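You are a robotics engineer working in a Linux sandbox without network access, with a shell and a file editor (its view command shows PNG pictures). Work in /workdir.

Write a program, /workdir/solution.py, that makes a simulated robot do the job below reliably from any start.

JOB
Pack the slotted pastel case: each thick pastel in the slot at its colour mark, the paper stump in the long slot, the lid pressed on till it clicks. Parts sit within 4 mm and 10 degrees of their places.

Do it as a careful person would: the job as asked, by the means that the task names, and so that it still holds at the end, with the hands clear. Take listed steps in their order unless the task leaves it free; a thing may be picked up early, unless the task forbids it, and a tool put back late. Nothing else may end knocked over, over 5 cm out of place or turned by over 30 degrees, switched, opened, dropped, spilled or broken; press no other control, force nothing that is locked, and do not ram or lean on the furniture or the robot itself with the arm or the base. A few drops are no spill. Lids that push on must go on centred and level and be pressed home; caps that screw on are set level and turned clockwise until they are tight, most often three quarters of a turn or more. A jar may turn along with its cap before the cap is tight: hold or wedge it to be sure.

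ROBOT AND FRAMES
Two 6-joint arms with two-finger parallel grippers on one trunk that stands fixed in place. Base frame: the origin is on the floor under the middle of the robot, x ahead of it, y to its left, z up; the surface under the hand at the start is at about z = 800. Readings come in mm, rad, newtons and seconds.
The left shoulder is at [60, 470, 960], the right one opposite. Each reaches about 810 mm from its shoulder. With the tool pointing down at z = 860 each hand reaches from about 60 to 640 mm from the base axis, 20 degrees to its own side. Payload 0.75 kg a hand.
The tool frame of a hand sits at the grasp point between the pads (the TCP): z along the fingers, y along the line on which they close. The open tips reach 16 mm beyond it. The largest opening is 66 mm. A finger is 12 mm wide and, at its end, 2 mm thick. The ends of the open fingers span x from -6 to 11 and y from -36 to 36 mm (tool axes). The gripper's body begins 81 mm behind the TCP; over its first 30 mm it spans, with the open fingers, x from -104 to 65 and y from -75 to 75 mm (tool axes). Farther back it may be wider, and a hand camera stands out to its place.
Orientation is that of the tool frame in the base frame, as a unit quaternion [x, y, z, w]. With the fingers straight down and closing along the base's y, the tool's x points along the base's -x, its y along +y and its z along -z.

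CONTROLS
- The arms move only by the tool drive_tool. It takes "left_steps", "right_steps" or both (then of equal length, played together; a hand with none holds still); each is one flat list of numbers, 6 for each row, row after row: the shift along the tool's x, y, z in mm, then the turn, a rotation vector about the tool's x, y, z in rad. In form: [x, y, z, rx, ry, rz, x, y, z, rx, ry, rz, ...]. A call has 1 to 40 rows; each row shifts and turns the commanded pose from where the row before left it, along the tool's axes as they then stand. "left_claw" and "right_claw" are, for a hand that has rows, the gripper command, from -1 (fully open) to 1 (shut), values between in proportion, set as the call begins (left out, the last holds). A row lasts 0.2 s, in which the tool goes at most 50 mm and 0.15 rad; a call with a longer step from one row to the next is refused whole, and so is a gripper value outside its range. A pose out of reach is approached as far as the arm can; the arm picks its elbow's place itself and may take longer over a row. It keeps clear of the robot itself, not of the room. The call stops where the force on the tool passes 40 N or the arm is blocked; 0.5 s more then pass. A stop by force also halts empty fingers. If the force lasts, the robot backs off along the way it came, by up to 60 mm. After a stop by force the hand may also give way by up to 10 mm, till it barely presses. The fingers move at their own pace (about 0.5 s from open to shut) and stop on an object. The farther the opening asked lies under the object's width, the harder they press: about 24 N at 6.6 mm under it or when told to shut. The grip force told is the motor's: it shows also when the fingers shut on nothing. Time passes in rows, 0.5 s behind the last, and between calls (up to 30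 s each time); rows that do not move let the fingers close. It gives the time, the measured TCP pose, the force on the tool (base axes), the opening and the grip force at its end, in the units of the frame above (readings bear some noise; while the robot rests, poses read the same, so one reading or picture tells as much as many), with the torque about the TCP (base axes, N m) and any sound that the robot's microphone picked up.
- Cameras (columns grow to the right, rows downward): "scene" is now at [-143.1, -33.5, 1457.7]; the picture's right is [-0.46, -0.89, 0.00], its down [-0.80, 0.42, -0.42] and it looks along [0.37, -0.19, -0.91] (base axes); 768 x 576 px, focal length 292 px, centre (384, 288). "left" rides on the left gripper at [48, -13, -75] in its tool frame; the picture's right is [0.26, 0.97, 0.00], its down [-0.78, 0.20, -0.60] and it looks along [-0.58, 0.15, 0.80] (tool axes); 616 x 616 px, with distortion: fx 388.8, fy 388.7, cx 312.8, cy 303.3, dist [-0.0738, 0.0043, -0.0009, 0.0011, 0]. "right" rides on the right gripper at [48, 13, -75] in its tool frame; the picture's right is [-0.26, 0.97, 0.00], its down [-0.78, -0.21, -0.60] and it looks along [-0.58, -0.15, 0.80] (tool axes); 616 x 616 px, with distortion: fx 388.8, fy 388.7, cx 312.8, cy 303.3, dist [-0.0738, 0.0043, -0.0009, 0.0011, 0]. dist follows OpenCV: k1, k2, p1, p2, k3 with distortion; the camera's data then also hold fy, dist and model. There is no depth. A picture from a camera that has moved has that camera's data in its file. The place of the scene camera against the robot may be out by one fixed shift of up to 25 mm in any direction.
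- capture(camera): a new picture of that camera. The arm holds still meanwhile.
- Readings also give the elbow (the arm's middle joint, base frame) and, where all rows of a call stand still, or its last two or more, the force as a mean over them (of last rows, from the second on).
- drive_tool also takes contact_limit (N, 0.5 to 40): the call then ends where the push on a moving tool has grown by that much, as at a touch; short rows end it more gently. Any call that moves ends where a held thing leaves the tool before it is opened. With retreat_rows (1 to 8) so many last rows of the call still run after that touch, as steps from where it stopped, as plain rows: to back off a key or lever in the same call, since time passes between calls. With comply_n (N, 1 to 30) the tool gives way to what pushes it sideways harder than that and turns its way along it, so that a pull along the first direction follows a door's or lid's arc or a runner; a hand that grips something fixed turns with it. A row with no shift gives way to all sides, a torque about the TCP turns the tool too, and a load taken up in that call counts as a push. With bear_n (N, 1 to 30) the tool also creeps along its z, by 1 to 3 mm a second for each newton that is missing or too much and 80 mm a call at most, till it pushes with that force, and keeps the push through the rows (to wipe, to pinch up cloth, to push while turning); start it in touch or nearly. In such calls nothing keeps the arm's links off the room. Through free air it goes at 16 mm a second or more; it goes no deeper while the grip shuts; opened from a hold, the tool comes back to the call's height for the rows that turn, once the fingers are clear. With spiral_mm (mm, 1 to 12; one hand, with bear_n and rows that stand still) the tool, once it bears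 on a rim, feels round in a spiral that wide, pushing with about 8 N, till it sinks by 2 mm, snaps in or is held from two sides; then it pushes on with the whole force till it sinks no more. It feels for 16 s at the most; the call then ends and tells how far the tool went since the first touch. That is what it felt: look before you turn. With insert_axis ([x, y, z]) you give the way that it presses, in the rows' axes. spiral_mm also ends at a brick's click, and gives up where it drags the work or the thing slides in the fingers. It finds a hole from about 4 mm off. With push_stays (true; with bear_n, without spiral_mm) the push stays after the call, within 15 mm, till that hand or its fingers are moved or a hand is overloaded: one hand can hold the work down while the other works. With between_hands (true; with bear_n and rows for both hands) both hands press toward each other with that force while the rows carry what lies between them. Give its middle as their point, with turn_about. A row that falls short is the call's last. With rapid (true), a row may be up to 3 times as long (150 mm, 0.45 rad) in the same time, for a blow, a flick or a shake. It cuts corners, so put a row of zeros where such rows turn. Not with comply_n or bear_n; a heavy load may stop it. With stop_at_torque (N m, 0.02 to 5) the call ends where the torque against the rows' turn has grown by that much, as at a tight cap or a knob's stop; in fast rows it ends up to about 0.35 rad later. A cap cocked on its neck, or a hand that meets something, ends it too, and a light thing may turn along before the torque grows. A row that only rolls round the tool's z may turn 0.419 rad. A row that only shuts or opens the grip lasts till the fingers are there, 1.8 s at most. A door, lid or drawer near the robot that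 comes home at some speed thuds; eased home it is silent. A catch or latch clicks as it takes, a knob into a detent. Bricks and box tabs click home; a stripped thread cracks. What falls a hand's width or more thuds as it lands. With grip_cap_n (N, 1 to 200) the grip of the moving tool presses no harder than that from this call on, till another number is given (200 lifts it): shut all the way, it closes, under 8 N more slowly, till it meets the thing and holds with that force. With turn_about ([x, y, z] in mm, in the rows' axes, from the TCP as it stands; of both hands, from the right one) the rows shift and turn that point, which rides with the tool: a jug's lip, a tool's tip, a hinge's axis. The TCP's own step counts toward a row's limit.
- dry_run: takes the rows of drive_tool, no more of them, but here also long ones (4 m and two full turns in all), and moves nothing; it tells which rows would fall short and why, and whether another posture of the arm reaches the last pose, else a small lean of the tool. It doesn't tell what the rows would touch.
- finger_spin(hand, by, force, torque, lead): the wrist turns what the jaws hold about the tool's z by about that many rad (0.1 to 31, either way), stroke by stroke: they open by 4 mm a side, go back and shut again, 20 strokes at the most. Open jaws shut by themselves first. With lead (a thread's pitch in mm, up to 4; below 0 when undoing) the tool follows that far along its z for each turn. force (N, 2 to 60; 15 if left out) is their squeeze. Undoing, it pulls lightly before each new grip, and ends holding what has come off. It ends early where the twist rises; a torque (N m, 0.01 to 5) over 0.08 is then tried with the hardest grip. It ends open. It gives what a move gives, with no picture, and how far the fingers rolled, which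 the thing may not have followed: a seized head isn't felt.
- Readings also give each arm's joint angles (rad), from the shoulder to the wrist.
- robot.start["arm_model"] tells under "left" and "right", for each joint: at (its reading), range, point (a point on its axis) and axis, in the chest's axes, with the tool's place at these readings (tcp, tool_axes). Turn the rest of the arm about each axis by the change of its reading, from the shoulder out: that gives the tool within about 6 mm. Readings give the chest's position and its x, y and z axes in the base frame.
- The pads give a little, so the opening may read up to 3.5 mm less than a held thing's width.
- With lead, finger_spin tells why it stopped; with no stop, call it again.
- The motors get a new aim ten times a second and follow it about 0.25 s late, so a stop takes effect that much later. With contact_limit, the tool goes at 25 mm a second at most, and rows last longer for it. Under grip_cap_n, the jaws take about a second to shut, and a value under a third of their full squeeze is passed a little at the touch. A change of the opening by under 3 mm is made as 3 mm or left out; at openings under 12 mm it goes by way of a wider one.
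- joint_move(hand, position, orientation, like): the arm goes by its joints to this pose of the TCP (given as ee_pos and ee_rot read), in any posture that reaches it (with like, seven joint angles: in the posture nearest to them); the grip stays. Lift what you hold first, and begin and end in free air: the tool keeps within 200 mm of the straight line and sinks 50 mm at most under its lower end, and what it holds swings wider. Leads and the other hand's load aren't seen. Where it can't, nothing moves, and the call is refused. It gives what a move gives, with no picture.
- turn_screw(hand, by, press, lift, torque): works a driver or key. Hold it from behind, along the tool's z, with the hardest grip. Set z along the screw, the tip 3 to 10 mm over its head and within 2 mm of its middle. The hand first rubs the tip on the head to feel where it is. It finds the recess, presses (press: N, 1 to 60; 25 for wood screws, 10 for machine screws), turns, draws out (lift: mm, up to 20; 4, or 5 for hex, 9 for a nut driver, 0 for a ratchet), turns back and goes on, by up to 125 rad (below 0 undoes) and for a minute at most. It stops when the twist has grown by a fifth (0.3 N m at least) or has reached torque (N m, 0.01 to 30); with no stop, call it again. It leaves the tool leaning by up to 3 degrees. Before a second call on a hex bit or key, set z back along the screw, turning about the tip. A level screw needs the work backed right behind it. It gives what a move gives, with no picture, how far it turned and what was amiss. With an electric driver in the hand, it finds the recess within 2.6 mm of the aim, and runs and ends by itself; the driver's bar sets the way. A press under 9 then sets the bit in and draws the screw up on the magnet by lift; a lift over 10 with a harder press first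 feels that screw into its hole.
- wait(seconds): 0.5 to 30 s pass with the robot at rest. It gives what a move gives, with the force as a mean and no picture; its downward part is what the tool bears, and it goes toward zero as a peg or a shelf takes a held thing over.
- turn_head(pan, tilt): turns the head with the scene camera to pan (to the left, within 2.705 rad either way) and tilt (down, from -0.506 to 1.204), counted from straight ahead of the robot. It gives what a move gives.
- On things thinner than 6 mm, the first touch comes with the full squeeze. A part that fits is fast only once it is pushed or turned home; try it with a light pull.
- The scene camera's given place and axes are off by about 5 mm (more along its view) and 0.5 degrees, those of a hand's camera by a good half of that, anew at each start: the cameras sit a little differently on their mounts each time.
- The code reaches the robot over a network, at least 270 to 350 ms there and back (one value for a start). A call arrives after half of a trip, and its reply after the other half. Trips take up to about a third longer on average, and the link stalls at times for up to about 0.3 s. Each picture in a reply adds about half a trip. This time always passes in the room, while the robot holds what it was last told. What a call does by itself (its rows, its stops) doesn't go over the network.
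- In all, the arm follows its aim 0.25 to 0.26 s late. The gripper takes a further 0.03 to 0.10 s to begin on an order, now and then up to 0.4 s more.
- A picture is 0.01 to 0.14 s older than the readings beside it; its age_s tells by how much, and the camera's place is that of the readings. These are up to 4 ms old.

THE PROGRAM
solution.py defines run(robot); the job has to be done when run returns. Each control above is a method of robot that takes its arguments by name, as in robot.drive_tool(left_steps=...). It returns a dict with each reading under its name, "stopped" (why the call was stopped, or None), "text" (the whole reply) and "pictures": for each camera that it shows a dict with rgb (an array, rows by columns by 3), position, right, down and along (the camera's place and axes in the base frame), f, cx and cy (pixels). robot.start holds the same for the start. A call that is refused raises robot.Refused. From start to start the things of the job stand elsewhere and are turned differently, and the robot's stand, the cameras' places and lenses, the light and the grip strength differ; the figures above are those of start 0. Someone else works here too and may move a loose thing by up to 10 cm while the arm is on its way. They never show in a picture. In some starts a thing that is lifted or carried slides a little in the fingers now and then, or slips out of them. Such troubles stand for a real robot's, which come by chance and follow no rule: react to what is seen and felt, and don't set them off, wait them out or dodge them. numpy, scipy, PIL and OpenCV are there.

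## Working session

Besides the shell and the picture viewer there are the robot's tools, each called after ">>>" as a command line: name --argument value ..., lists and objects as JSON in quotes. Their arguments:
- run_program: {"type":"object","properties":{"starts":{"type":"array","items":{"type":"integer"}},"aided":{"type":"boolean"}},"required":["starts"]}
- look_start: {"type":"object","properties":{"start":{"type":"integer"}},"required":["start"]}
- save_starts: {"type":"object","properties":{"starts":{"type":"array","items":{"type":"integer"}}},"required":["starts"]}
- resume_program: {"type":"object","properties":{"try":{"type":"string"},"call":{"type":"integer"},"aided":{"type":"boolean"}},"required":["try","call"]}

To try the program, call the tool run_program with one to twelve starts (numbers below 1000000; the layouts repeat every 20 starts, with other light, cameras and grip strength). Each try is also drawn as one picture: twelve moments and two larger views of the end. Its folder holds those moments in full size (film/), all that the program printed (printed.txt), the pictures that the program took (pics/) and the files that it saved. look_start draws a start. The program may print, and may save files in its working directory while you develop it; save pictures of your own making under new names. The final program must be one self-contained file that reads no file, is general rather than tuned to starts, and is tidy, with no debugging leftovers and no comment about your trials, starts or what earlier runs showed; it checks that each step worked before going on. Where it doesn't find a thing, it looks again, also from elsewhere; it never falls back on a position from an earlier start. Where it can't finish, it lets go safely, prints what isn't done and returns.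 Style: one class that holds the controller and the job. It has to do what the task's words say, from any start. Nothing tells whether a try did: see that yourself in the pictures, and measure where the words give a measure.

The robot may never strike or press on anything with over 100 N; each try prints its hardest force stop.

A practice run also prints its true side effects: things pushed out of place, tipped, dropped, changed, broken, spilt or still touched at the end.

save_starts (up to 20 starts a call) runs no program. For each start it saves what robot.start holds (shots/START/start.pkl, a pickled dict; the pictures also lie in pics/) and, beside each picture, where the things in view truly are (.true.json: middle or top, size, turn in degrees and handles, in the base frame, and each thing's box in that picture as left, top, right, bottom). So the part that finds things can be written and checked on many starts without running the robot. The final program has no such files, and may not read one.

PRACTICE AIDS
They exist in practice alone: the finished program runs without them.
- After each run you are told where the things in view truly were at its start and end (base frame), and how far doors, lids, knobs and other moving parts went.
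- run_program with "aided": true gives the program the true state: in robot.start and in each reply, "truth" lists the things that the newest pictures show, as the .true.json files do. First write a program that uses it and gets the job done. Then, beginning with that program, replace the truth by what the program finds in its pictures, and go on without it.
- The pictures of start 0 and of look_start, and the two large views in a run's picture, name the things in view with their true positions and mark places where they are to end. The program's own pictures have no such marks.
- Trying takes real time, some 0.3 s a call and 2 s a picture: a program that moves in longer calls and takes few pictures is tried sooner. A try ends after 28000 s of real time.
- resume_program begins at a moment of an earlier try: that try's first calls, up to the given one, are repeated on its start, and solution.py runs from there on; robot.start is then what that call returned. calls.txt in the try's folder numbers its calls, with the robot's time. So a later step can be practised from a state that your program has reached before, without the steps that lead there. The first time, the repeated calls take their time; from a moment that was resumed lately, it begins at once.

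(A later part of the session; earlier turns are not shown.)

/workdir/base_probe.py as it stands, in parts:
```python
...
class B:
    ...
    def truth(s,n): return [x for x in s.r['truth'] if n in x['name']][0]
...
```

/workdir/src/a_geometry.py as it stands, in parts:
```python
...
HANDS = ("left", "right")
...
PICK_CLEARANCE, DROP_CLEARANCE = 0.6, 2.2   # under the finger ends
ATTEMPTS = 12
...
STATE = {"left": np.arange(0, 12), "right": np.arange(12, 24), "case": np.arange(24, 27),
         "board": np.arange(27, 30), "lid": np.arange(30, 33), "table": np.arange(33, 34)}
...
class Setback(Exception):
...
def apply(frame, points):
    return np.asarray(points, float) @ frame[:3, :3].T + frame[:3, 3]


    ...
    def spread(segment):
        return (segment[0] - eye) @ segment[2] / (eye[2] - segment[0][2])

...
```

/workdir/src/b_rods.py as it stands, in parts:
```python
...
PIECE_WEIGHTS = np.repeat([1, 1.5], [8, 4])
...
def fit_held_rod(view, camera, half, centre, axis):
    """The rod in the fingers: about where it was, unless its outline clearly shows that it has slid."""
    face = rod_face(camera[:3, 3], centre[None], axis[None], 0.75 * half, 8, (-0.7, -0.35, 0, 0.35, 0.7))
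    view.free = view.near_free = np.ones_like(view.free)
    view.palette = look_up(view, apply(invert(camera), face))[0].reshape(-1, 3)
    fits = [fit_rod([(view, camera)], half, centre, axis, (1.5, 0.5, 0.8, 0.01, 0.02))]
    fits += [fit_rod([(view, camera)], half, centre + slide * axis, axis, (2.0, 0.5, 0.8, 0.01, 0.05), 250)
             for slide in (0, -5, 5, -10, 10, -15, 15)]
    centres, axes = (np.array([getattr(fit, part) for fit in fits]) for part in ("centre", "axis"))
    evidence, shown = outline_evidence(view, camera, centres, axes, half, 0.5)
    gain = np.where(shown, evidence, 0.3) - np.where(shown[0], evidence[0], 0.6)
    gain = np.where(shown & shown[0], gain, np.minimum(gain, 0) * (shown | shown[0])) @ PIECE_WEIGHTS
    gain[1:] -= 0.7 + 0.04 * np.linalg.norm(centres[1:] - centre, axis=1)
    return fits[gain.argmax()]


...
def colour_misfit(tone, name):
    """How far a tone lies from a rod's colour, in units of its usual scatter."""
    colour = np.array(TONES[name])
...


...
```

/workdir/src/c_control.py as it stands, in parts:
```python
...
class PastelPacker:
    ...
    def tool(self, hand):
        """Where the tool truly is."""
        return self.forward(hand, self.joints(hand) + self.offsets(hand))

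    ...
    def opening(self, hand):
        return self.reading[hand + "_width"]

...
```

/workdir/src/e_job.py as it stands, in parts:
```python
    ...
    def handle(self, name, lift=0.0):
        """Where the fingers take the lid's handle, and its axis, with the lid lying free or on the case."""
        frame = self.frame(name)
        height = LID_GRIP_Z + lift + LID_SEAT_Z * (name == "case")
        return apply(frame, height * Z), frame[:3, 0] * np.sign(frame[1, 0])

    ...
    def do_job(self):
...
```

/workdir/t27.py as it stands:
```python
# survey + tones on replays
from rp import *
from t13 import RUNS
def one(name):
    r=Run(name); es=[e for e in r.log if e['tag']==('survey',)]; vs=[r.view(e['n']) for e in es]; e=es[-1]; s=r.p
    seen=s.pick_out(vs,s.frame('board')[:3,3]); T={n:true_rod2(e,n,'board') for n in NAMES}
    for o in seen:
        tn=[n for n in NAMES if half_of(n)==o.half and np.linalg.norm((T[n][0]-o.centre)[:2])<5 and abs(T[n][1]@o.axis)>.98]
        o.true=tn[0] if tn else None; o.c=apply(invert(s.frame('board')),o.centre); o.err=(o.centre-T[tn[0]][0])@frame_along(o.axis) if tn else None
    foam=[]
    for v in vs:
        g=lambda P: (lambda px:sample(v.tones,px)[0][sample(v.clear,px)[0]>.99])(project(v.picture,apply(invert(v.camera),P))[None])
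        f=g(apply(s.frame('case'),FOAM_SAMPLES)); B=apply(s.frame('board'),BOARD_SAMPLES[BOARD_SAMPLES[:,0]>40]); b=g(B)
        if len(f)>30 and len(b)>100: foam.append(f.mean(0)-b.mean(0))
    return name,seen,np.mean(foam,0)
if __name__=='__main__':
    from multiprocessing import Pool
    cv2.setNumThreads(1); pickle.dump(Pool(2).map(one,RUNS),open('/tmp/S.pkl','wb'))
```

```bash
cd /workdir && python3 - <<'E'
b=open('src/b_rods.py').read()
old=b[b.index("    gain = np.where(shown & shown[0], gain"):b.index("    return fits[gain.argmax()]")]
b=b.replace(old,"""    gain = np.where(shown & shown[0], gain, np.minimum(gain, 0) * (shown | shown[0])) * PIECE_WEIGHTS
    slide, sides, ends = abs((centres - centre) @ axis), gain[:, :8].sum(1), gain[:, 8:].sum(1)
    gain = ends + np.where(slide > 3, np.minimum(sides, 0), sides)
    gain[1:] -= 0.55 + 0.03 * slide[1:]
""")
open('src/b_rods.py','w').write(b)
E
sed -i "s/s.pick_out(vs,s.frame('board')\[:3,3\])/s.pick_out(vs,s.frame('board')[:3,3],False,NAMES)/" t27.py
./build.sh src/z_none.py; OMP_NUM_THREADS=1 timeout 570 python3 t31.py | grep -E "^(grip|slid) ";  OMP_NUM_THREADS=1 timeout 550 python3 t27.py && python3 t28.py | sed 's/weak.*//; s/false.*\] S/S/'
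cat > src/y_dev.py <<'E'

# ======== development only
import pickle, time, traceback
np.set_printoptions(suppress=True, linewidth=200, precision=1)
def plain(r): return {k:v for k,v in vars(r).items()}
class Dev(PastelPacker):
    def __init__(s, robot):
        s.log=[]; s.events=[]; s.tag=None; s.settles=[]; s.npic=0; s.ncall=0; s.truth={}; s.t0=time.process_time()
        cap=robot.capture; drv=robot.drive_tool
        class R:
            start=robot.start; Refused=robot.Refused
            def capture(_, camera):
                r=cap(camera=camera); s.npic+=1; s.note_truth(r); return r
            def drive_tool(_, **k):
                r=drv(**k); s.note_truth(r); s.ncall+=1
                if r['stopped']: print('!!',s.npic,r['stopped'][:110])
                if r.get('heard'): s.ev('heard',r['heard'])
                return r
            def __getattr__(_, n): return getattr(robot,n)
        s.note_truth(robot.start)
        super().__init__(R())
    def ev(s,*a): s.events.append(f"[{s.npic} t{s.reading['clock']:.0f}] "+' '.join(str(x) for x in a))
    def note_truth(s,r):
        for t in r.get('truth',[]): s.truth[t['name']]=t
    def look(s,hand,*names):
        import sys
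        stack=[]; f=sys._getframe(1)
        while f and f.f_code.co_name!='run': stack.append(f.f_code.co_name); f=f.f_back
        kind=[k for k in ('examine','survey','inspect','confirm','locate','aim_at','aim_at_held','measure_grip','measure_lid','case_under_lid','take_lid','transfer') if k in stack]
        kind=[k for k in stack if k in kind][:1]; tag=({'aim_at':'aim','aim_at_held':'pass','measure_grip':'grip','transfer':'seat'}.get(kind[0],kind[0]),) if kind else None
        if tag and tag[0] in('aim','pass','grip','seat'): tag+=(s.now,)
        v=super().look(hand,*names); v.n=s.npic
        s.log.append(dict(n=s.npic,hand=hand,camera=v.camera,tool=v.tool,joints=v.joints,opening=v.opening,state=s.state.copy(),spread=s.spread.copy(),truth=dict(s.truth),clock=s.reading['clock'],names=names,fits=list(v.fits),grips={h:s.arms[h].grip and plain(s.arms[h].grip) for h in HANDS},rods=[plain(r) for r in s.rods],tag=tag,tools={h:s.tool(h) for h in HANDS},widths={h:s.opening(h) for h in HANDS}))
        return v
    def accept(s,view,name,fit):
        old=s.state[STATE[name]].copy(); super().accept(view,name,fit); d=(s.state[STATE[name]]-old)*[1,1,57.3]
        if s.far_limit<1e9 and abs(d).max()>2: s.ev('moved',name,d,fit.count,fit.shown)
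    def transfer(s,rod,place): s.now=rod.name; s.ev('transfer',rod.name,place[0]); super().transfer(rod,place)
    def examine(s,rod):
        a=(rod.name,rod.centre,round(rod.likeness,2)); super().examine(rod); s.ev('examine',*a,'->',round(rod.likeness,2),(rod.marks*100).round(),None if rod.tone is None else (rod.tone*100).round())
    def take_stock(s,yaw):
        super().take_stock(yaw); s.ev('stock',len(s.rods),[(r.name,round(float(r.likeness),2),round(float(colour_misfit(r.tone,r.name)),1)) for r in s.rods if r.likeness<.42 or colour_misfit(r.tone,r.name)>2.5])
    def aim_at(s,hand,rod):
        d=super().aim_at(hand,rod)
        if d>3: s.ev('aim',rod.name,round(d))
        return d
    def measure_grip(s,hand,*names):
        g=s.arms[hand].grip; v=super().measure_grip(hand,*names); h=s.arms[hand].grip; d=h.centre-g.centre; t=np.degrees(np.cross(g.axis,h.axis)[1])
        if abs(d).max()>3 or abs(t)>6: s.ev('slid',hand,d,round(t))
        return v
    def measure_lid(s):
        g=s.arms['right'].grip; super().measure_lid(); h=s.arms['right'].grip; s.ev('lid',h.centre-g.centre,np.degrees(np.cross(g.axis,h.axis)))
    def press_lid(s):
        z=lambda: apply(s.tool('right'),s.arms['right'].grip.centre)-s.handle('case')[0]
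        a=z(); r=super().press_lid(); s.ev('press',a,z(),s.reading['right_wrist_force']); return r
    def recover(s): s.ev('recover',s.opening('left'),s.opening('right')); print('  at pic',s.npic); super().recover()
    def save(s):
        pickle.dump((s.log,{k:v for k,v in s.robot.start.items() if k!='pictures'},s.settles),open('log.pkl','wb')); open('events.txt','w').write('\n'.join(s.events)+'\n')
        print('cpu',round(time.process_time()-s.t0),'pics',s.npic,'clock',round(s.reading['clock']))
E
cat > src/z_run.py <<'E'
def run(robot):
    p=Dev(robot)
    try: p.do_job()
    except Exception: print(traceback.format_exc()[-500:])
    p.save()
E
sed -i 's/^ATTEMPTS = 12/ATTEMPTS = 5/' src/a_geometry.py; ./build.sh src/z_run.py
```

```text
grip 140 mean [0.2 0.1 0.2] sd [1.1 0.8 1.4] tilt 0.043 [('55', 44, 'teal', [2.0, 0.0, -4.0]), ('55', 61, 'black', [-4.0, -0.0, 2.0]), ('55', 75, 'yellow', [2.0, 0.0, -4.0])]
slid 140 mean [-0.   0.2  0.3] sd [2.5 0.8 1.5] tilt 0.04 [('50', 29, 'white', [4.0, -0.0, -2.0]), ('50', 51, 'purple', [-5.0, 0.0, 1.0]), ('50', 100, 'stump', [-4.0, 1.0, 3.0]), ('50', 104, 'stump', [5.0, -0.0, -3.0]), ('55', 44, 'teal', [2.0, 0.0, -4.0]), ('55', 52, 'blue', [2.0, 1.0, -5.0]), ('55', 57, 'purple', [-5.0, 1.0, 2.0]), ('55', 61, 'black', [-4.0, 0.0, 2.0]), ('55', 75, 'yellow', [2.0, -0.0, -4.0])]
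007_start25 13 bad [] 
     true [(0.44, 'black'), (0.46, 'brown'), (0.46, 'cream')] S ['0.49T', '0.43', '0.40']
007_start32 13 bad [('black', None, [109.0, 170.0], 0.32)] 
     true [(0.3, 'black'), (0.48, 'brown'), (0.5, 'grey')] S ['0.56T', '0.52T', '0.37']
007_start36 13 bad [] 
     true [(0.46, 'black'), (0.49, 'brown'), (0.49, 'teal')] S ['0.52T', '0.43', '0.40']
009_start42 13 bad [] 
     true [(0.33, 'black'), (0.43, 'cream'), (0.45, 'brown')] S ['0.50T', '0.35', '0.34']
009_start45 13 bad [] 
     true [(0.37, 'black'), (0.46, 'cream'), (0.46, 'teal')] S ['0.49T', '0.41', '0.36']
009_start50 13 bad [] 
     true [(0.43, 'black'), (0.44, 'teal'), (0.45, 'brown')] S ['0.51T', '0.39', '0.39']
009_start55 13 bad [('stump', None, [-120.0, -3.0], 0.48)] 
     true [(0.43, 'black'), (0.47, 'red'), (0.48, 'cream')] S ['0.48', '0.45', '0.42']
009_start56 13 bad [] 
     true [(0.44, 'black'), (0.46, 'teal'), (0.48, 'brown')] S ['0.49T', '0.40', '0.38']
009_start57 13 bad [('stump', None, [-122.0, 5.0], 0.51), ('black', None, [134.0, -32.0], 0.29)] 
     true [(0.3, 'black'), (0.44, 'brown'), (0.45, 'cream')] S ['0.51', '0.37', '0.37']
[1.29 0.78 1.01] [4.56 2.18 3.98]
```

```bash
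cd /workdir; wc -l src/*.py solution.py; cat build.sh; cat src/a_geometry.py
```

```text
   443 src/a_geometry.py
   223 src/b_rods.py
   364 src/c_control.py
   133 src/c_stock.py
   253 src/d_rods.py
   185 src/e_job.py
    59 src/y_dev.py
    38 src/z_aided.py
    21 src/z_fric.py
    32 src/z_lid.py
     1 src/z_none.py
     5 src/z_run.py
    20 src/z_test.py
  1665 solution.py
  3442 total
cat src/a_*.py src/b_*.py src/c_*.py src/d_*.py src/e_*.py src/y_dev.py ${1:-src/z_test.py} > solution.py 2>/dev/null; python3 -c "import solution"
"""Pack the slotted pastel case: twelve pastels, the paper stump, then the lid.

The arms' readings are off by degrees, so each hand calibrates itself: edge models of the case,
the board, the lid and the fingers are fitted to its pictures, and a Kalman filter keeps the joint
offsets, the camera mounts and the places of these things.  Pastels and the stump ("rods") are found
by their outlines and told apart by their colours.  Lengths are in mm, angles in rad.
"""
from itertools import product
from types import SimpleNamespace

import cv2
import numpy as np
from scipy.optimize import linear_sum_assignment
from scipy.spatial.transform import Rotation

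HANDS = ("left", "right")
SIDE = {"left": 1, "right": -1}
OTHER = {"left": "right", "right": "left"}
X, Y, Z = np.eye(3)

# The robot.
JOINTS = [0, 1, 3, 4, 5, 6]
FRICTION = np.array([1.9, 10.7, 6.3, 2.2, 3.5, 2.0]) / 1000   # a little under each joint's dead band
FINGERS_DOWN = np.diag([-1.0, 1.0, -1.0])
FULL_OPENING = 66.0
TIP = np.array([3.1, 0.0, 17.0])       # middle between the finger ends, in the tool frame
TIP_HALF_WIDTH, TIP_THICKNESS = 4.9, 1.5
WIDENING, THICKENING = 0.21, 0.425     # growth of a finger per mm back from its end
BODY = np.array(list(product((-104, 65), (-75, 75), (-81, -111))), float)
MAX_STRETCH = 592.0                    # shoulder to wrist

# The things, each in its own frame: x along its long side, z up from the table.
TABLE_Z = 800.0
CASE_HALF, LIP_HALF, CASE_INNER = (137.0, 75.5), (130.9, 69.2), (128.3, 66.5)
FOOT_Z, SHOULDER_Z, LIP_Z, FOAM_Z, LABEL_Z = 3.5, 15.6, 21.0, 16.0, 16.6
LABEL_X, LABEL_HALF = (-123.8, 88.0), 14.1
MARK_HALF, MARK_Y = 14.55, (5.8, 13.3)
SLOT_X, SLOT_Y, LONG_SLOT_X, SEAT_Z = 36.0 * np.arange(-3, 3), 40.3, 108.0, 17.0
BOARD_HALF, BOARD_Z, RIB_Z, GROOVE_Z = (140.0, 75.0), 6.0, 10.0, 14.0
GROOVE_X = np.array([-119.5, -78.0, -39.0, 0.0, 39.0, 78.0, 117.0])
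LID_Z, LID_SEAT_Z, HANDLE_HALF, HANDLE_Z = 20.0, 17.0, (34.6, 7.45), 43.0
PASTEL_HALF, STUMP_HALF, RADIUS, ROUNDING = 23.3, 64.0, 8.1, 2.0
STUMP_BODY, STUMP_APEX = 38.0, 66.0

# Where a thing has to be for the arm that works on it: middle and half sizes.
REACH = {"board": ((430, 210), (200, 280)), "case": ((430, -100), (200, 280)), "lid": ((430, -420), (200, 240))}

# The colour marks as printed on the case's label, row by row from its pale end.
MARKS = {1: ("white", "grey", "teal", "blue", "purple", "black"),
         -1: ("cream", "yellow", "pink", "orange", "red", "brown")}
STUMP = "stump"
NAMES = MARKS[1] + MARKS[-1] + (STUMP,)

# Places where a rod can lie along y: the thing, and the rod's middle in its frame.
SLOTS = {name: ("case", (x, row * SLOT_Y, SEAT_Z)) for row in MARKS for name, x in zip(MARKS[row], SLOT_X)}
SLOTS[STUMP] = ("case", (LONG_SLOT_X, 0.0, SEAT_Z))
GROOVES = [("board", (x, y, GROOVE_Z)) for x in GROOVE_X for y in (-37.0, 37.0, 0.0)]

# Colours as lightness and two hues (see `tones`), each against the board's.
TONES = {"white": (0.19, -0.04, -0.19), "grey": (-0.15, -0.03, -0.17), "teal": (-0.55, -1.38, -0.06),
         "blue": (-0.64, -0.6, -1.14), "purple": (-0.69, 0.66, -1.17), "black": (-1.15, 0.05, -0.09),
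         "cream": (0.09, 0.01, 0.05), "yellow": (-0.25, 0.09, 1.3), "pink": (-0.09, 0.5, -0.21),
         "orange": (-0.52, 0.85, 0.91), "red": (-0.86, 1.7, 0.1), "brown": (-1.03, 0.68, 0.37),
         STUMP: (-0.15, 0.03, -0.11)}
FOAM_TONE = (-0.45, 0.03, -0.07)
SURE = 0.42                            # an outline so like a rod's needs no second look
BOARD_SAMPLES = np.array(list(product(np.arange(-134, 135, 4), np.arange(-70, 71, 4), [BOARD_Z])))
FOAM_SAMPLES = np.array([(rib + x, row * y, FOAM_Z) for rib, x, row, y
                         in product(SLOT_X + 18, (-3, 0, 3), MARKS, np.arange(22, 59, 4))])

# Handling the rods.
GRIP_FORCE, GRIP_DEPTH = 14.0, 5.0     # the finger ends pass a rod's axis by this much at most
PASS_X, PASS_HEIGHT, PASS_ROLL, PASS_OFFSET, PASS_DEPTH = 420.0, 62.0, 0.96, 11.5, 7.0
HOVER, CARRY_HEIGHT = 35.0, 60.0
PICK_CLEARANCE, DROP_CLEARANCE = 0.6, 2.2   # under the finger ends
ATTEMPTS = 5
LID_HAND, LID_GRIP_Z, LID_LIFT = "right", 32.0, 22.0

# Where each unknown stands in the filter's state.
STATE = {"left": np.arange(0, 12), "right": np.arange(12, 24), "case": np.arange(24, 27),
         "board": np.arange(27, 30), "lid": np.arange(30, 33), "table": np.arange(33, 34)}
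ARM_SPREAD = [0.015, 0.02, 0.015, 0.03, 0.03, 0.08, 3.0, 3.0, 5.0, 0.003, 0.003, 0.003]
ARM_DRIFT = [0.0003] * 6 + [0.0] * 6
PLAY = [0.35] * 3 + [0.002] * 3        # what the offsets leave unexplained in one picture


class Setback(Exception):
    """A step has not worked; the robot has to look round again."""


# ---------------------------------------------------------------- geometry

def turn(vector):
    return cv2.Rodrigues(np.asarray(vector, float))[0]


def turn_vector(rotation):
    return Rotation.from_matrix(rotation).as_rotvec()


def unit(vectors):
    return vectors / np.maximum(np.linalg.norm(vectors, axis=-1, keepdims=True), 1e-9)


def pose(rotation, position):
    result = np.eye(4)
    result[:3, :3], result[:3, 3] = rotation, position
    return result


def invert(frame):
    return pose(frame[:3, :3].T, -frame[:3, :3].T @ frame[:3, 3])


def apply(frame, points):
    return np.asarray(points, float) @ frame[:3, :3].T + frame[:3, 3]


def shifted(frame, shift):
    return pose(frame[:3, :3], frame[:3, 3] + shift)


def twist(six):
    return pose(turn(six[3:]), six[:3])


def untwist(frame):
    return np.r_[frame[:3, 3], turn_vector(frame[:3, :3])]


def pose_error(goal, actual):
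    """Shift and turn, in base axes, that lead from one pose to another."""
    return np.r_[goal[:3, 3] - actual[:3, 3], turn_vector(goal[:3, :3] @ actual[:3, :3].T)]


def advanced(frame, change):
    return pose(turn(change[3:]) @ frame[:3, :3], frame[:3, 3] + change[:3])


def heading(axis):
    return np.arctan2(axis[1], axis[0])


def frame_along(axis):
    """Axes with x along the given one and y level."""
    across = unit(np.cross(Z, axis))
    return np.c_[axis, across, np.cross(axis, across)]


def grip_axes(axis, pitch=0.0, roll=0.0):
    """Tool axes that close across an axis; the fingers lean along it by pitch, round it by roll."""
    return frame_along(axis) @ turn(roll * X) @ turn(-pitch * Y) @ FINGERS_DOWN


def make_grip(offset, pitch, depth=GRIP_DEPTH):
    """A rod's middle and axis in the tool frame when it is held off its middle by leaning fingers."""
    axis, down = np.array([[-np.cos(pitch), 0, np.sin(pitch)], [np.sin(pitch), 0, np.cos(pitch)]])
    return SimpleNamespace(centre=TIP - depth * down - offset * axis, axis=axis)


def tool_for(grip, centre, axis, roll=0.0):
    """The tool pose that has a gripped rod lie with this middle and axis."""
    axes = frame_along(axis) @ turn(roll * X) @ frame_along(grip.axis @ FINGERS_DOWN).T @ FINGERS_DOWN
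    return pose(axes, centre - axes @ grip.centre)


def backed(tool, distance):
    return shifted(tool, -distance * tool[:3, 2])


def claw(opening):
    return float(np.clip(1 - 2 * opening / FULL_OPENING, -1, 1))


# ---------------------------------------------------------------- pictures

def camera_pose(picture):
    axes = np.array([picture["right"], picture["down"], picture["along"]], float).T
    return pose(Rotation.from_matrix(axes).as_matrix(), picture["position"])


def project(picture, points):
    """Pixels of points given in the camera's frame."""
    depth = np.maximum(points[..., 2], 1.0)
    x, y = points[..., 0] / depth, points[..., 1] / depth
    k1, k2, p1, p2, _ = picture.get("dist", [0] * 5)
    r2 = np.minimum(x * x + y * y, 2.5)
    gain = 1 + k1 * r2 + k2 * r2 * r2
    column = picture["f"] * (x * gain + 2 * p1 * x * y + p2 * (r2 + 2 * x * x)) + picture["cx"]
    row = picture.get("fy", picture["f"]) * (y * gain + p1 * (r2 + 2 * y * y) + 2 * p2 * x * y)
    return np.stack([column, row + picture["cy"]], -1)


def sample(image, pixels):
    """Bilinear values of an image at an array of pixels with two leading dimensions."""
    return cv2.remap(image, np.clip(pixels, -9, 9999).astype(np.float32), None, cv2.INTER_LINEAR)


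def tones(rgb):
    """Lightness and two hues on a log scale, on which shadows change little but the lightness."""
    red, green, blue = np.moveaxis(np.log(np.asarray(rgb, np.float32) + 12), -1, 0)
    return np.stack([(red + green + blue) / 3, 1.5 * (red - green), 1.5 * (green - blue)], -1)


def make_view(picture, camera, hand=None):
    """A picture with what the fits need: smoothed colours, edge channels, a map of unhidden pixels."""
    rgb = cv2.GaussianBlur(picture["rgb"].astype(np.float32), (0, 0), 0.7)
    channels = np.dstack([rgb[..., 0] - 0.7 * rgb[..., 2], rgb.mean(2), rgb.min(2), 50 * np.log(rgb.mean(2) + 15)])
    clear = np.pad(np.ones(np.subtract(rgb.shape[:2], 6), np.float32), 3)
    return SimpleNamespace(picture=picture, camera=camera, hand=hand, rgb=rgb, channels=channels, clear=clear,
                           tones=tones(rgb), palette=None)


def hide(view, points, margin=5):
    """Mark as hidden what lies behind the hull of points given in the camera's frame."""
    hull = cv2.convexHull(project(view.picture, points).astype(np.int32))
    cv2.fillConvexPoly(view.clear, hull, 0)
    cv2.polylines(view.clear, [hull], True, 0, 2 * margin)


def finger_points(side, opening, backs):
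    """Corners of a finger's cross-sections at some distances from its end, in the tool frame."""
    return TIP + np.array([[end * (TIP_HALF_WIDTH + WIDENING * back),
                            side * (opening / 2 + outer * (TIP_THICKNESS + THICKENING * back)), -back]
                           for back, end, outer in product(backs, (-1, 1), (0, 1))])


def carriage_points(side, opening):
    return np.array([[x, side * (opening / 2 + y), z] for x, y, z in product((-12, 25), (4, 70), (-30, -55))])


def top_view(view, frame, height, half, scale):
    """The plane at a height in a frame, seen from above (columns along x, rows along y), and what shows of it."""
    xs, ys = (np.arange(-h, h + scale / 2, scale) for h in half)
    points = apply(invert(view.camera) @ frame, np.dstack([*np.meshgrid(xs, ys), np.full((len(ys), len(xs)), height)]))
    pixels = project(view.picture, points)
    blur = 0.4 * scale * view.picture["f"] / abs(view.camera[2, 3] - frame[2, 3])
    rgb = cv2.GaussianBlur(view.rgb, (0, 0), blur) if blur > 0.9 else view.rgb
    return sample(rgb, pixels), ((sample(view.clear, pixels) > 0.99) & (points[..., 2] > 1)).astype(np.float32)


# ---------------------------------------------------------------- edge models

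WOOD, BRIGHT, WHITE, DIM = range(4)


def edge_model(segments):
    """Points along segments (start, end, direction from light to dark, channel, spacing)."""
    parts = []
    for start, end, darker, channel, spacing in segments:
        start, run = np.asarray(start, float), np.subtract(end, start)
        count = max(1, round(np.linalg.norm(run) / spacing))
        points = start + np.outer((np.arange(count) + 0.5) / count, run)
        parts.append(np.c_[points, np.tile(np.r_[unit(run), darker, channel], (count, 1))])
    table = np.vstack(parts)
    return SimpleNamespace(points=table[:, :3], along=table[:, 3:6], darker=table[:, 6:9], channel=table[:, 9].astype(int))


def box_outline(eye, half, foot, top, channel, spacing=5.0, inward=False):
    """A box's outline from an eye: the foot of the sides that face it, the top of the others."""
    segments = []
    for (axis, run), side in product(((0, 1), (1, 0)), (-1, 1)):
        outward = side * np.eye(3)[axis]
        middle = outward * half[axis] + Z * (foot if side * eye[axis] > half[axis] else top)
        reach = np.eye(3)[run] * (half[run] - 3)
        segments.append((middle - reach, middle + reach, -outward if inward else outward, channel, spacing))
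    return segments


def case_edges(eye):
    def spread(segment):
        return (segment[0] - eye) @ segment[2] / (eye[2] - segment[0][2])

    segments = [max(pair, key=spread) for pair in zip(box_outline(eye, CASE_HALF, FOOT_Z, SHOULDER_Z, WOOD),
                                                      box_outline(eye, LIP_HALF, LIP_Z, LIP_Z, WOOD))]
    label = LABEL_Z * Z
    for x, side in product(SLOT_X[:5] + 18, (-1, 1)):
        rib = label + [x, side * LABEL_HALF, 0]
        segments.append((rib - 4 * X, rib + 4 * X, side * Y, BRIGHT, 2))
    for x, side, half in ((LABEL_X[0], -1, 11), (LABEL_X[1], 1, 3)):
        segments.append((label + [x, -half, 0], label + [x, half, 0], side * X, BRIGHT, 2))
    for column, row in ((2, 1), (3, 1), (4, 1), (5, 1), (3, -1), (4, -1), (5, -1)):
        mark = label + SLOT_X[column] * X
        segments.append((mark + [-12, row * MARK_Y[0], 0], mark + [12, row * MARK_Y[0], 0], row * Y, WHITE, 4))
        for side in (-1, 1) if column < 5 else (-1,):
            end = mark + side * MARK_HALF * X
            segments.append((end + 7 * row * Y, end + 12 * row * Y, -side * X, WHITE, 1.25))
    return edge_model(segments)


def board_edges(eye):
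    return edge_model(box_outline(eye, BOARD_HALF, 0, BOARD_Z, DIM))


def lid_edges(eye):
    return edge_model(box_outline(eye, CASE_HALF, 0, LID_Z - 1, WOOD)
                      + box_outline(eye, HANDLE_HALF, LID_Z, HANDLE_Z, BRIGHT, 3, inward=True))


def finger_edges(_):
    segments = []
    for side in (-1, 1):
        end = TIP + side * FULL_OPENING / 2 * Y
        segments.append((end - 4 * X, end + 4 * X, -Z, BRIGHT, 1.3))
        far, near = end - TIP_HALF_WIDTH * X, end + [TIP_HALF_WIDTH, side * TIP_THICKNESS, 0]
        for corner, run, darker in ((far, np.array([-WIDENING, 0, -1]), X),
                                    (near, np.array([WIDENING, side * THICKENING, -1]), -X - side * Y)):
            segments.append((corner + 2 * run, corner + 30 * run, darker, BRIGHT, 2))
    return edge_model(segments)


EDGES = {"case": case_edges, "board": board_edges, "lid": lid_edges}


def find_edges(view, camera, model, reach, clear):
    """Look across each model point for its edge: which points show, their pixels, normals and offsets."""
    local = invert(camera)
    points = apply(local, model.points)
    pixels = project(view.picture, points)
    shown = np.flatnonzero((points[:, 2] > 10) & (sample(clear, pixels[None])[0] > 0.99))
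    if not len(shown):
        return shown, pixels[:0], pixels[:0], np.zeros(0), np.zeros(0, bool)
    points, pixels = points[shown], pixels[shown]
    along, darker = (project(view.picture, points + 0.1 * direction[shown] @ local[:3, :3].T) - pixels
                     for direction in (model.along, model.darker))
    along = unit(along)
    normal = along[:, ::-1] * [-1, 1]
    normal *= np.where((darker * normal).sum(1) < 0, -1, 1)[:, None]
    steps = np.arange(-reach - 1, reach + 1.1, 0.5)
    line = pixels[:, None] + steps[:, None] * normal[:, None]
    profile = sum(sample(view.channels, line + side * along[:, None]) for side in (-1, 0, 1)) / 3
    rows = np.arange(len(shown))
    profile = profile[rows, :, model.channel[shown]]
    fall = (profile[:, :-2] - profile[:, 2:]) * np.exp(-0.25 * (steps[1:-1] / reach) ** 2)
    fall *= sample(clear, line)[:, 1:-1] > 0.99
    peak = np.clip(fall.argmax(1), 1, fall.shape[1] - 2)
    before, best, after = (fall[rows, peak + k] for k in (-1, 0, 1))
    offset = steps[1:-1][peak] + 0.25 * np.clip((before - after) / np.minimum(before - 2 * best + after, -1e-6), -2, 2)
    return shown, pixels, normal, offset, best > 4


def fit_edges(view, edges_of, camera_of, prior, spread, reaches, start=None, clear=None, near=180.0):
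    """Fit the unknowns that place the camera in a model's frame, from their prior and its covariance.

    Nearer than `near`, the model's own faults outweigh the picture's grain.
    """
    value, weight = np.array(prior if start is None else start, float), np.linalg.inv(spread)
    probes = np.diag(np.minimum(0.1 * np.sqrt(np.diag(spread)), 1e-3))
    for reach in reaches:
        camera = camera_of(value)
        model = edges_of(camera[:3, 3])
        shown, pixels, normal, offset, found = find_edges(view, camera, model, reach, view.clear if clear is None else clear)
        slopes = np.stack([((project(view.picture, apply(invert(camera_of(value + probe)), model.points[shown])) - pixels)
                            * normal).sum(1) / probe.sum() for probe in probes], 1)
        step = np.zeros(len(value))
        slack = np.maximum(1, near / apply(invert(camera), model.points[shown])[:, 2])
        for scale in np.array([0.5, 0.3, 0.2, 0.15, 0.15]) * reach:
            trust = found / (slack ** 2 + ((offset - slopes @ step) / max(scale, 0.5)) ** 2) / max(1.0, reach / 4) ** 2
            information = weight + slopes.T @ (slopes * trust[:, None])
            step = np.linalg.solve(information, slopes.T @ (offset * trust) + weight @ (prior - value))
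        value = value + step
    agree = found & (abs(offset - slopes @ step) < 1.3 * slack)
    outline, groups = np.isin(model.channel[shown], (WOOD, DIM)), [model.darker[shown] @ way > 0.7 for way in (X, -X, Y, -Y)]
    groups = [group & outline for group in groups] + [group & ~outline for group in groups]
    sides = np.array([group.sum() >= 7 for group in groups])
    return SimpleNamespace(value=value, spread=np.linalg.inv(information), camera=camera_of(value),
                           shown=len(shown), count=int(agree.sum()),
                           share=min((agree[group].mean() for group, seen in zip(groups, sides) if seen), default=0.0),
                           corner=sides[:2].any() and sides[2:4].any(), sides=sides[:4].sum(),
                           surprise=float((value - prior) @ weight @ (value - prior)))


def label_runs_right(view, camera):
    """Whether the case, seen by a camera placed in its frame, has its pale marks at the end where they belong."""
    pale = np.array(list(product(SLOT_X[:3], (-9.5, 9.5), [LABEL_Z])))[:, None] + np.outer((-8, 0, 8), X)
    pixels = project(view.picture, apply(invert(camera), np.stack([pale, pale * [-1, 1, 1]]).reshape(2, -1, 3)))
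    shown, (first, last) = (sample(view.clear, pixels) > 0.99).all(0), sample(view.tones, pixels)[..., 0]
    return shown.sum() >= 4 and np.median((first - last)[shown]) > 0.1


def plan_of(name, scale):
    """A rough picture of a thing on the dark table, from above, and the area that counts."""
    xs = np.arange(-180, 180 + scale / 2, scale)
    x, y = np.meshgrid(xs, xs)

    def inside(half, middle=(0, 0)):
        return (abs(x - middle[0]) < half[0]) & (abs(y - middle[1]) < half[1])

    plan = np.zeros((*x.shape, 3), np.float32) + np.float32([45, 38, 30])
    plan[inside(CASE_HALF)] = (225, 215, 180) if name == "board" else (215, 155, 85)
    if name == "board":
        for groove, row in product(GROOVE_X[1:], (-37, 37)):
            plan[inside((9, PASTEL_HALF), (groove, row))] = (150, 130, 105)
    if name == "lid":
        plan[inside(HANDLE_HALF)] = (105, 65, 45)
    if name == "case":
        plan[inside(CASE_INNER)] = (100, 95, 78)
        plan[inside((np.ptp(LABEL_X) / 2, LABEL_HALF), (np.mean(LABEL_X), 0))] = (240, 232, 210)
        plan[inside((54, LABEL_HALF), (36, 0)) & (abs(y) > MARK_Y[0])] = (140, 105, 110)
    return plan_channels(plan, name), inside(np.add(CASE_HALF, 14)).astype(np.float32)


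def plan_channels(rgb, name):
    """What plans are matched by: light and warmth, for the pale board mostly its contrast with the table."""
    light, warmth = rgb.mean(2) / 255, (rgb[..., 0] - rgb[..., 2]) / 255
    if name == "board":
        light, warmth = 0.5 * np.log(2 * light + 0.2), 0.1 * warmth / (light + 0.1)
    return cv2.GaussianBlur(np.dstack([light, warmth]), (0, 0), 0.7)


def match_plan(view, name, middle, half, count=3, scale=4.0):
    """Best places (score, x, y, yaw) of a thing in a view, by correlation with its plan."""
    image, seen = top_view(view, pose(np.eye(3), middle), 12.0, np.add(half, 180), scale)
    image = plan_channels(image, name) * seen[..., None]
    plan, area = plan_of(name, scale)
    planes, squares, centre = cv2.split(image), (image * image).sum(2), (len(area) - 1) / 2

    def correlate(picture, pattern):
        return cv2.matchTemplate(picture, pattern, cv2.TM_CCORR)

    places = []
    for yaw in np.radians(np.arange(-180, 180 if name == "case" else 0, 6)):
        spin = cv2.getRotationMatrix2D((centre, centre), -np.degrees(yaw), 1)
        mask = cv2.warpAffine(area, spin, area.shape)
        pattern = cv2.warpAffine(plan, spin, area.shape)
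        total = np.maximum(correlate(seen, mask), 1)
        both = correlate(image, pattern * mask[..., None])
        own, theirs = correlate(squares, mask), correlate(seen, (pattern * pattern).sum(2) * mask)
        for plane, colour in zip(planes, cv2.split(pattern)):
            a, b = correlate(plane, mask), correlate(seen, colour * mask)
            both, own, theirs = both - a * b / total, own - a * a / total, theirs - b * b / total
        score = both / np.sqrt(np.maximum(own, 0.003 * total) * np.maximum(theirs, 0.003 * total))
        score *= np.minimum(1, total / area.sum() / 0.7) ** 0.5
        for _ in range(2):
            _, peak, _, spot = cv2.minMaxLoc(score)
            places.append((peak, *(middle[:2] - half + scale * np.array(spot)), yaw))
            cv2.circle(score, spot, round(28 / scale), -1, -1)
    best = []
    for place in sorted(places, reverse=True):
        if all(np.hypot(*np.subtract(place[1:3], kept[1:3])) > 25 or np.cos(place[3] - kept[3]) < 0.95 for kept in best):
            best.append(place)
    return best[:count]
```

```bash
cd /workdir; cat src/b_rods.py
```

```text
# ---------------------------------------------------------------- rods in pictures

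PIECE_WEIGHTS = np.repeat([1, 1.5], [8, 4])


def rod_outline(eye, centres, axes, half):
    """Outline points and outward directions of many rods from one eye: (rod, piece, point, xyz).

    Four pieces run along each side, then two across each end.
    """
    axis, toward = axes[:, None, None], (eye - centres)[:, None, None]
    along = (toward * axis).sum(-1, keepdims=True)
    up, near = unit(toward - along * axis), RADIUS / np.linalg.norm(toward - along * axis, axis=-1, keepdims=True)
    side, signs = np.cross(axis, up), np.float32([-1, 1])[:, None, None]
    flank = near * up + signs.repeat(4, 0) * np.sqrt(np.maximum(1 - near ** 2, 0)) * side
    body = STUMP_BODY if half == STUMP_HALF else half - ROUNDING
    sides = np.tile(np.linspace(-body, body, 16, dtype=np.float32), 2).reshape(8, 4, 1) * axis + RADIUS * flank
    signs, across = signs.repeat(2, 0), np.tile(np.linspace(-0.75, 0.75, 8, dtype=np.float32), 2).reshape(4, 4, 1)
    if half == STUMP_HALF:
        width, taper = abs(across) + 0.15, STUMP_APEX - body
        rise = np.clip((STUMP_APEX - signs * along) * near / taper, -0.9, 0.9)
        radial = rise * up + np.sign(across) * np.sqrt(1 - rise ** 2) * side
        ends = signs * (STUMP_APEX - taper * width) * axis + RADIUS * width * radial
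        outward = unit(taper * radial + signs * RADIUS * axis) * np.ones_like(width)
    else:
        rim, height = np.sign(half - signs * along) * up, np.sqrt(1 - across ** 2)
        ends = signs * body * axis + (RADIUS - ROUNDING) * (height * rim + across * side)
        outward = unit(np.cross(toward - ends, height * side - across * rim))
        outward *= np.sign((outward * signs * axis).sum(-1, keepdims=True))
        ends += ROUNDING * outward
    return (centres[:, None, None] + np.concatenate([sides, ends], 1),
            np.concatenate([np.broadcast_to(flank, sides.shape), outward], 1))


def rod_face(eye, centres, axes, half, rows, lanes):
    """Points on the side of many rods that faces an eye: (rod, row, lane, xyz)."""
    axis, toward = axes[:, None, None], (eye - centres)[:, None, None]
    up = unit(toward - (toward * axis).sum(-1, keepdims=True) * axis)
    along = min(0.72 * half, 0.85 * STUMP_BODY) * np.linspace(-1, 1, rows, dtype=np.float32)[:, None, None]
    across = np.float32(lanes)[:, None]
    return centres[:, None, None] + along * axis + RADIUS * (np.sqrt(1 - across ** 2) * up + across * np.cross(axis, up))


def look_up(view, points):
    """The tones at an array of points in the camera's frame, and which of them are not behind the fingers."""
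    pixels = project(view.picture, points).reshape(len(points), -1, 2)
    return sample(view.tones, pixels).reshape(points.shape), sample(view.free, pixels).reshape(points.shape[:-1]) > 0.99


def roughness(view, centres, axes, half):
    """How uneven the faces of many rods, given in the camera's frame, look."""
    face, rows = look_up(view, rod_face(0, centres, axes, half, 10 if half == PASTEL_HALF else 22, (-0.45, 0, 0.45)))
    rows = rows.all(2)[:, 2:] & rows.all(2)[:, :-2]
    changes = (np.linalg.norm(np.diff(face[:, 1:].mean(2), axis=1), axis=-1) + abs(np.diff(face[..., 0], 2, axis=1)).mean(2)
               + 0.2 * abs(np.diff(face[:, 2:, :, 0], 2, axis=2))[..., 0])
    return ((changes * rows).sum(1) + 0.1) / (rows.sum(1) + 0.5)


def outline_evidence(view, camera, centres, axes, half, gap):
    """How well each outline piece of many rods stands out round a smooth inside (0 to 1), and whether it shows.

    On a held rod the fingers cast their shadows, so there the inside only has to match the view's palette.
    """
    local = invert(camera)
    centres, axes = np.float32(apply(local, centres)), np.float32(axes @ local[:3, :3].T)
    points, outward = rod_outline(0, centres, axes, half)
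    edge, shown = look_up(view, np.stack([points + gap * outward, points - gap * outward], 2))
    contrast = np.minimum(np.linalg.norm((edge[:, :, 0] - edge[:, :, 1]).mean(2), axis=-1), 0.6)
    unrest = 0.5 * np.linalg.norm(np.diff(edge[:, :, 1], 2, axis=2), axis=-1).mean(2)
    if view.palette is None:
        unrest += 2.5 * roughness(view, centres, axes, half)[:, None]
    else:
        inside, outside = (np.linalg.norm((look_up(view, points + step * outward)[0].mean(2)[:, :, None] - view.palette)
                                          * [0.5, 1, 1], axis=-1).min(2) for step in (-gap - 0.7, gap + 0.7))
        contrast, unrest = np.minimum(contrast, 0.1 + 3 * outside), unrest + 0.05 + 2 * inside
    return contrast / (contrast + 0.02 + unrest), shown.all((2, 3))


def outline_marks(sights, centres, axes, half, gap):
    """The evidence for the two sides and the two ends of many rods, and in how many views they show."""
    total, count = np.zeros((2, len(axes), 12))
    for view, camera in sights:
        inside = np.flatnonzero(sample(view.near_free, project(view.picture, apply(invert(camera), centres))[None])[0])
        if len(inside):
            evidence, shown = outline_evidence(view, camera, centres[inside], axes[inside], half, gap)
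            total[inside] += evidence * shown
            count[inside] += shown
    total, count = (np.add.reduceat(values, [0, 4, 8, 10], 1) / [4, 4, 2, 2] for values in (total, count))
    return (total + 0.06) / (count + 0.4), count


def likeness(marks, half):
    """How much like a rod an outline is.  A pastel shows mostly by its sides, the stump by its cones."""
    marks = np.concatenate([np.sort(marks[..., :2]), marks[..., 2:]], -1)
    weights = (0.3, 0.3, 0.2, 0.2) if half == PASTEL_HALF else (0.08, 0.32, 0.3, 0.3)
    return np.exp(np.log(marks + 0.1) @ weights) - 0.1


def fit_rod(sights, half, centre, axis, doubt, count=400):
    """The rod near a guess whose outline shows best in some views, each given with its camera's pose.

    The doubt is that along, across and above the guess, and that of its yaw and its tilt.
    """
    frame, noise = frame_along(axis), np.random.default_rng(0)
    mean, spread = np.zeros(5), np.eye(5)

    def rods(steps):
        steps = np.atleast_2d(steps) * doubt
        return centre + steps[:, :3] @ frame.T, unit(np.c_[np.ones(len(steps)), steps[:, 3:]]) @ frame.T

    for gap in (2.0, 1.7, 1.4, 1.1, 0.9, 0.8, 0.7):
        steps = noise.multivariate_normal(mean, spread, count)
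        score = -0.08 * (steps ** 2).sum(1)
        for view, camera in sights:
            evidence, shown = outline_evidence(view, camera, *rods(steps), half, gap)
            usual = (evidence * shown).sum(0) / np.maximum(shown.sum(0), 1)
            score += np.where(shown, evidence, usual) @ (PIECE_WEIGHTS * (shown.mean(0) > 0.7))
        best = steps[np.argsort(-score)[:count // 12]]
        mean, spread = best.mean(0), 1.3 * np.cov(best.T) + 0.1 * spread
    centres, axes = rods(mean)
    marks, seen = outline_marks(sights, centres, axes, half, 1.0)
    return SimpleNamespace(centre=centres[0], axis=axes[0], half=half, marks=marks[0], seen=seen[0],
                           likeness=likeness(marks[0], half), name=None, tone=None, support=None, examined=False)


def fit_held_rod(view, camera, half, centre, axis):
    """The rod in the fingers: about where it was, unless its outline clearly shows that it has slid."""
    face = rod_face(camera[:3, 3], centre[None], axis[None], 0.75 * half, 8, (-0.7, -0.35, 0, 0.35, 0.7))
    view.free = view.near_free = np.ones_like(view.free)
    view.palette = look_up(view, apply(invert(camera), face))[0].reshape(-1, 3)
    fits = [fit_rod([(view, camera)], half, centre, axis, (1.5, 0.5, 0.8, 0.01, 0.02))]
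    fits += [fit_rod([(view, camera)], half, centre + slide * axis, axis, (2.0, 0.5, 0.8, 0.01, 0.05), 250)
             for slide in (0, -5, 5, -10, 10, -15, 15)]
    centres, axes = (np.array([getattr(fit, part) for fit in fits]) for part in ("centre", "axis"))
    evidence, shown = outline_evidence(view, camera, centres, axes, half, 0.5)
    gain = np.where(shown, evidence, 0.3) - np.where(shown[0], evidence[0], 0.6)
    gain = np.where(shown & shown[0], gain, np.minimum(gain, 0) * (shown | shown[0])) * PIECE_WEIGHTS
    slide, sides, ends = abs((centres - centre) @ axis), gain[:, :8].sum(1), gain[:, 8:].sum(1)
    gain = ends + np.where(slide > 3, np.minimum(sides, 0), sides)
    gain[1:] -= 0.55 + 0.03 * slide[1:]
    return fits[gain.argmax()]


def rod_tone(view, rod):
    """The mean tone of the shadier half of a rod's face, which no lamp burns out, and the other half's lightness."""
    face = rod_face(view.camera[:3, 3], rod.centre[None], rod.axis[None], rod.half, 12, np.linspace(-0.8, 0.8, 9))
    face, shown = look_up(view, apply(invert(view.camera), face[0]))
    face = face[shown.all(1)].reshape(-1, 3)
    if len(face) < 50:
        return None
    shady, bright = np.array_split(face[np.argsort(face[:, 0])], 2)
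    return np.r_[shady.mean(0), bright[:, 0].mean()]


def scan_rods(sights, half, spots, count):
    """The best rough guesses (middle, axis) for rods that lie at some of the spots."""
    yaws = np.arange(0, np.pi, np.radians(15 if half == PASTEL_HALF else 5))
    axes = np.c_[np.cos(yaws), np.sin(yaws), 0 * yaws]
    scores = likeness(np.array([outline_marks(sights, spots, np.tile(axis, (len(spots), 1)), half, 2.5)[0]
                                for axis in axes]), half)
    guesses = []
    for _ in range(count):
        turned, best = np.unravel_index(scores.argmax(), scores.shape)
        guesses.append((spots[best], axes[turned]))
        local = abs((spots - spots[best]) @ frame_along(axes[turned]))
        scores[np.ix_(abs(axes @ axes[turned]) > 0.8, (local[:, 0] < 0.5 * half) & (local[:, 1] < 7))] = -np.inf
    return guesses


def sights_of(views):
    return [(view, view.camera) for view in views]


def hide_rods(view, rods):
    for rod in rods:
        outline = rod_outline(view.camera[:3, 3], rod.centre[None], rod.axis[None], rod.half)[0]
        hide(view, apply(invert(view.camera), outline.reshape(-1, 3)), 3)


def rod_distance(one, other):
    """How near the axes of two rods come to each other."""
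    first, second = (rod.centre + np.outer(np.linspace(-1, 1, 15) * (rod.half - RADIUS), rod.axis) for rod in (one, other))
    return np.linalg.norm(first[:, None] - second, axis=2).min()


def half_length(name):
    return STUMP_HALF if name == STUMP else PASTEL_HALF


def colour_misfit(tone, name):
    """How far a tone lies from a rod's colour, in units of its usual scatter."""
    colour = np.array(TONES[name])
    return np.linalg.norm((tone[:3] - colour) / ([0.07, 0.04, 0.04] + 0.12 * abs(colour) + 0.07 * np.linalg.norm(colour)))


def like_foam(tone):
    return np.linalg.norm(tone[1:3] - FOAM_TONE[1:]) < 0.3 and abs(tone[3] - FOAM_TONE[0]) < 0.29


def merit(rod, name):
    """How likely it is, on a log scale, that something seen is the named rod rather than none."""
    if rod.tone is None or rod.half != half_length(name):
        return -99.0
    return (rod.likeness - 0.2) / 0.03 - 4 * np.log1p(colour_misfit(rod.tone, name) ** 2 / 6)


def convincing(rod):
    return rod.likeness > (0.27 if rod.examined and rod.name == "black" else SURE) and colour_misfit(rod.tone, rod.name) < 3.5


def name_rods(seen, names, settled):
    """Choose among things seen, apart from the settled rods, the ones that fit the names best."""
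    kept = []
    for rod in sorted(seen, key=lambda rod: -max(merit(rod, name) + 3 * (name == STUMP) for name in NAMES)):
        if all(rod_distance(rod, other) > 12 for other in kept + settled):
            kept.append(rod)
    merits = np.array([[max(merit(rod, name), 0) for name in names] for rod in kept]).reshape(len(kept), len(names))
    chosen = [pair for pair in zip(*linear_sum_assignment(merits, maximize=True)) if merits[pair] > 0]
    for row, column in chosen:
        kept[row].name = names[column]
    return [kept[row] for row, _ in chosen]
```

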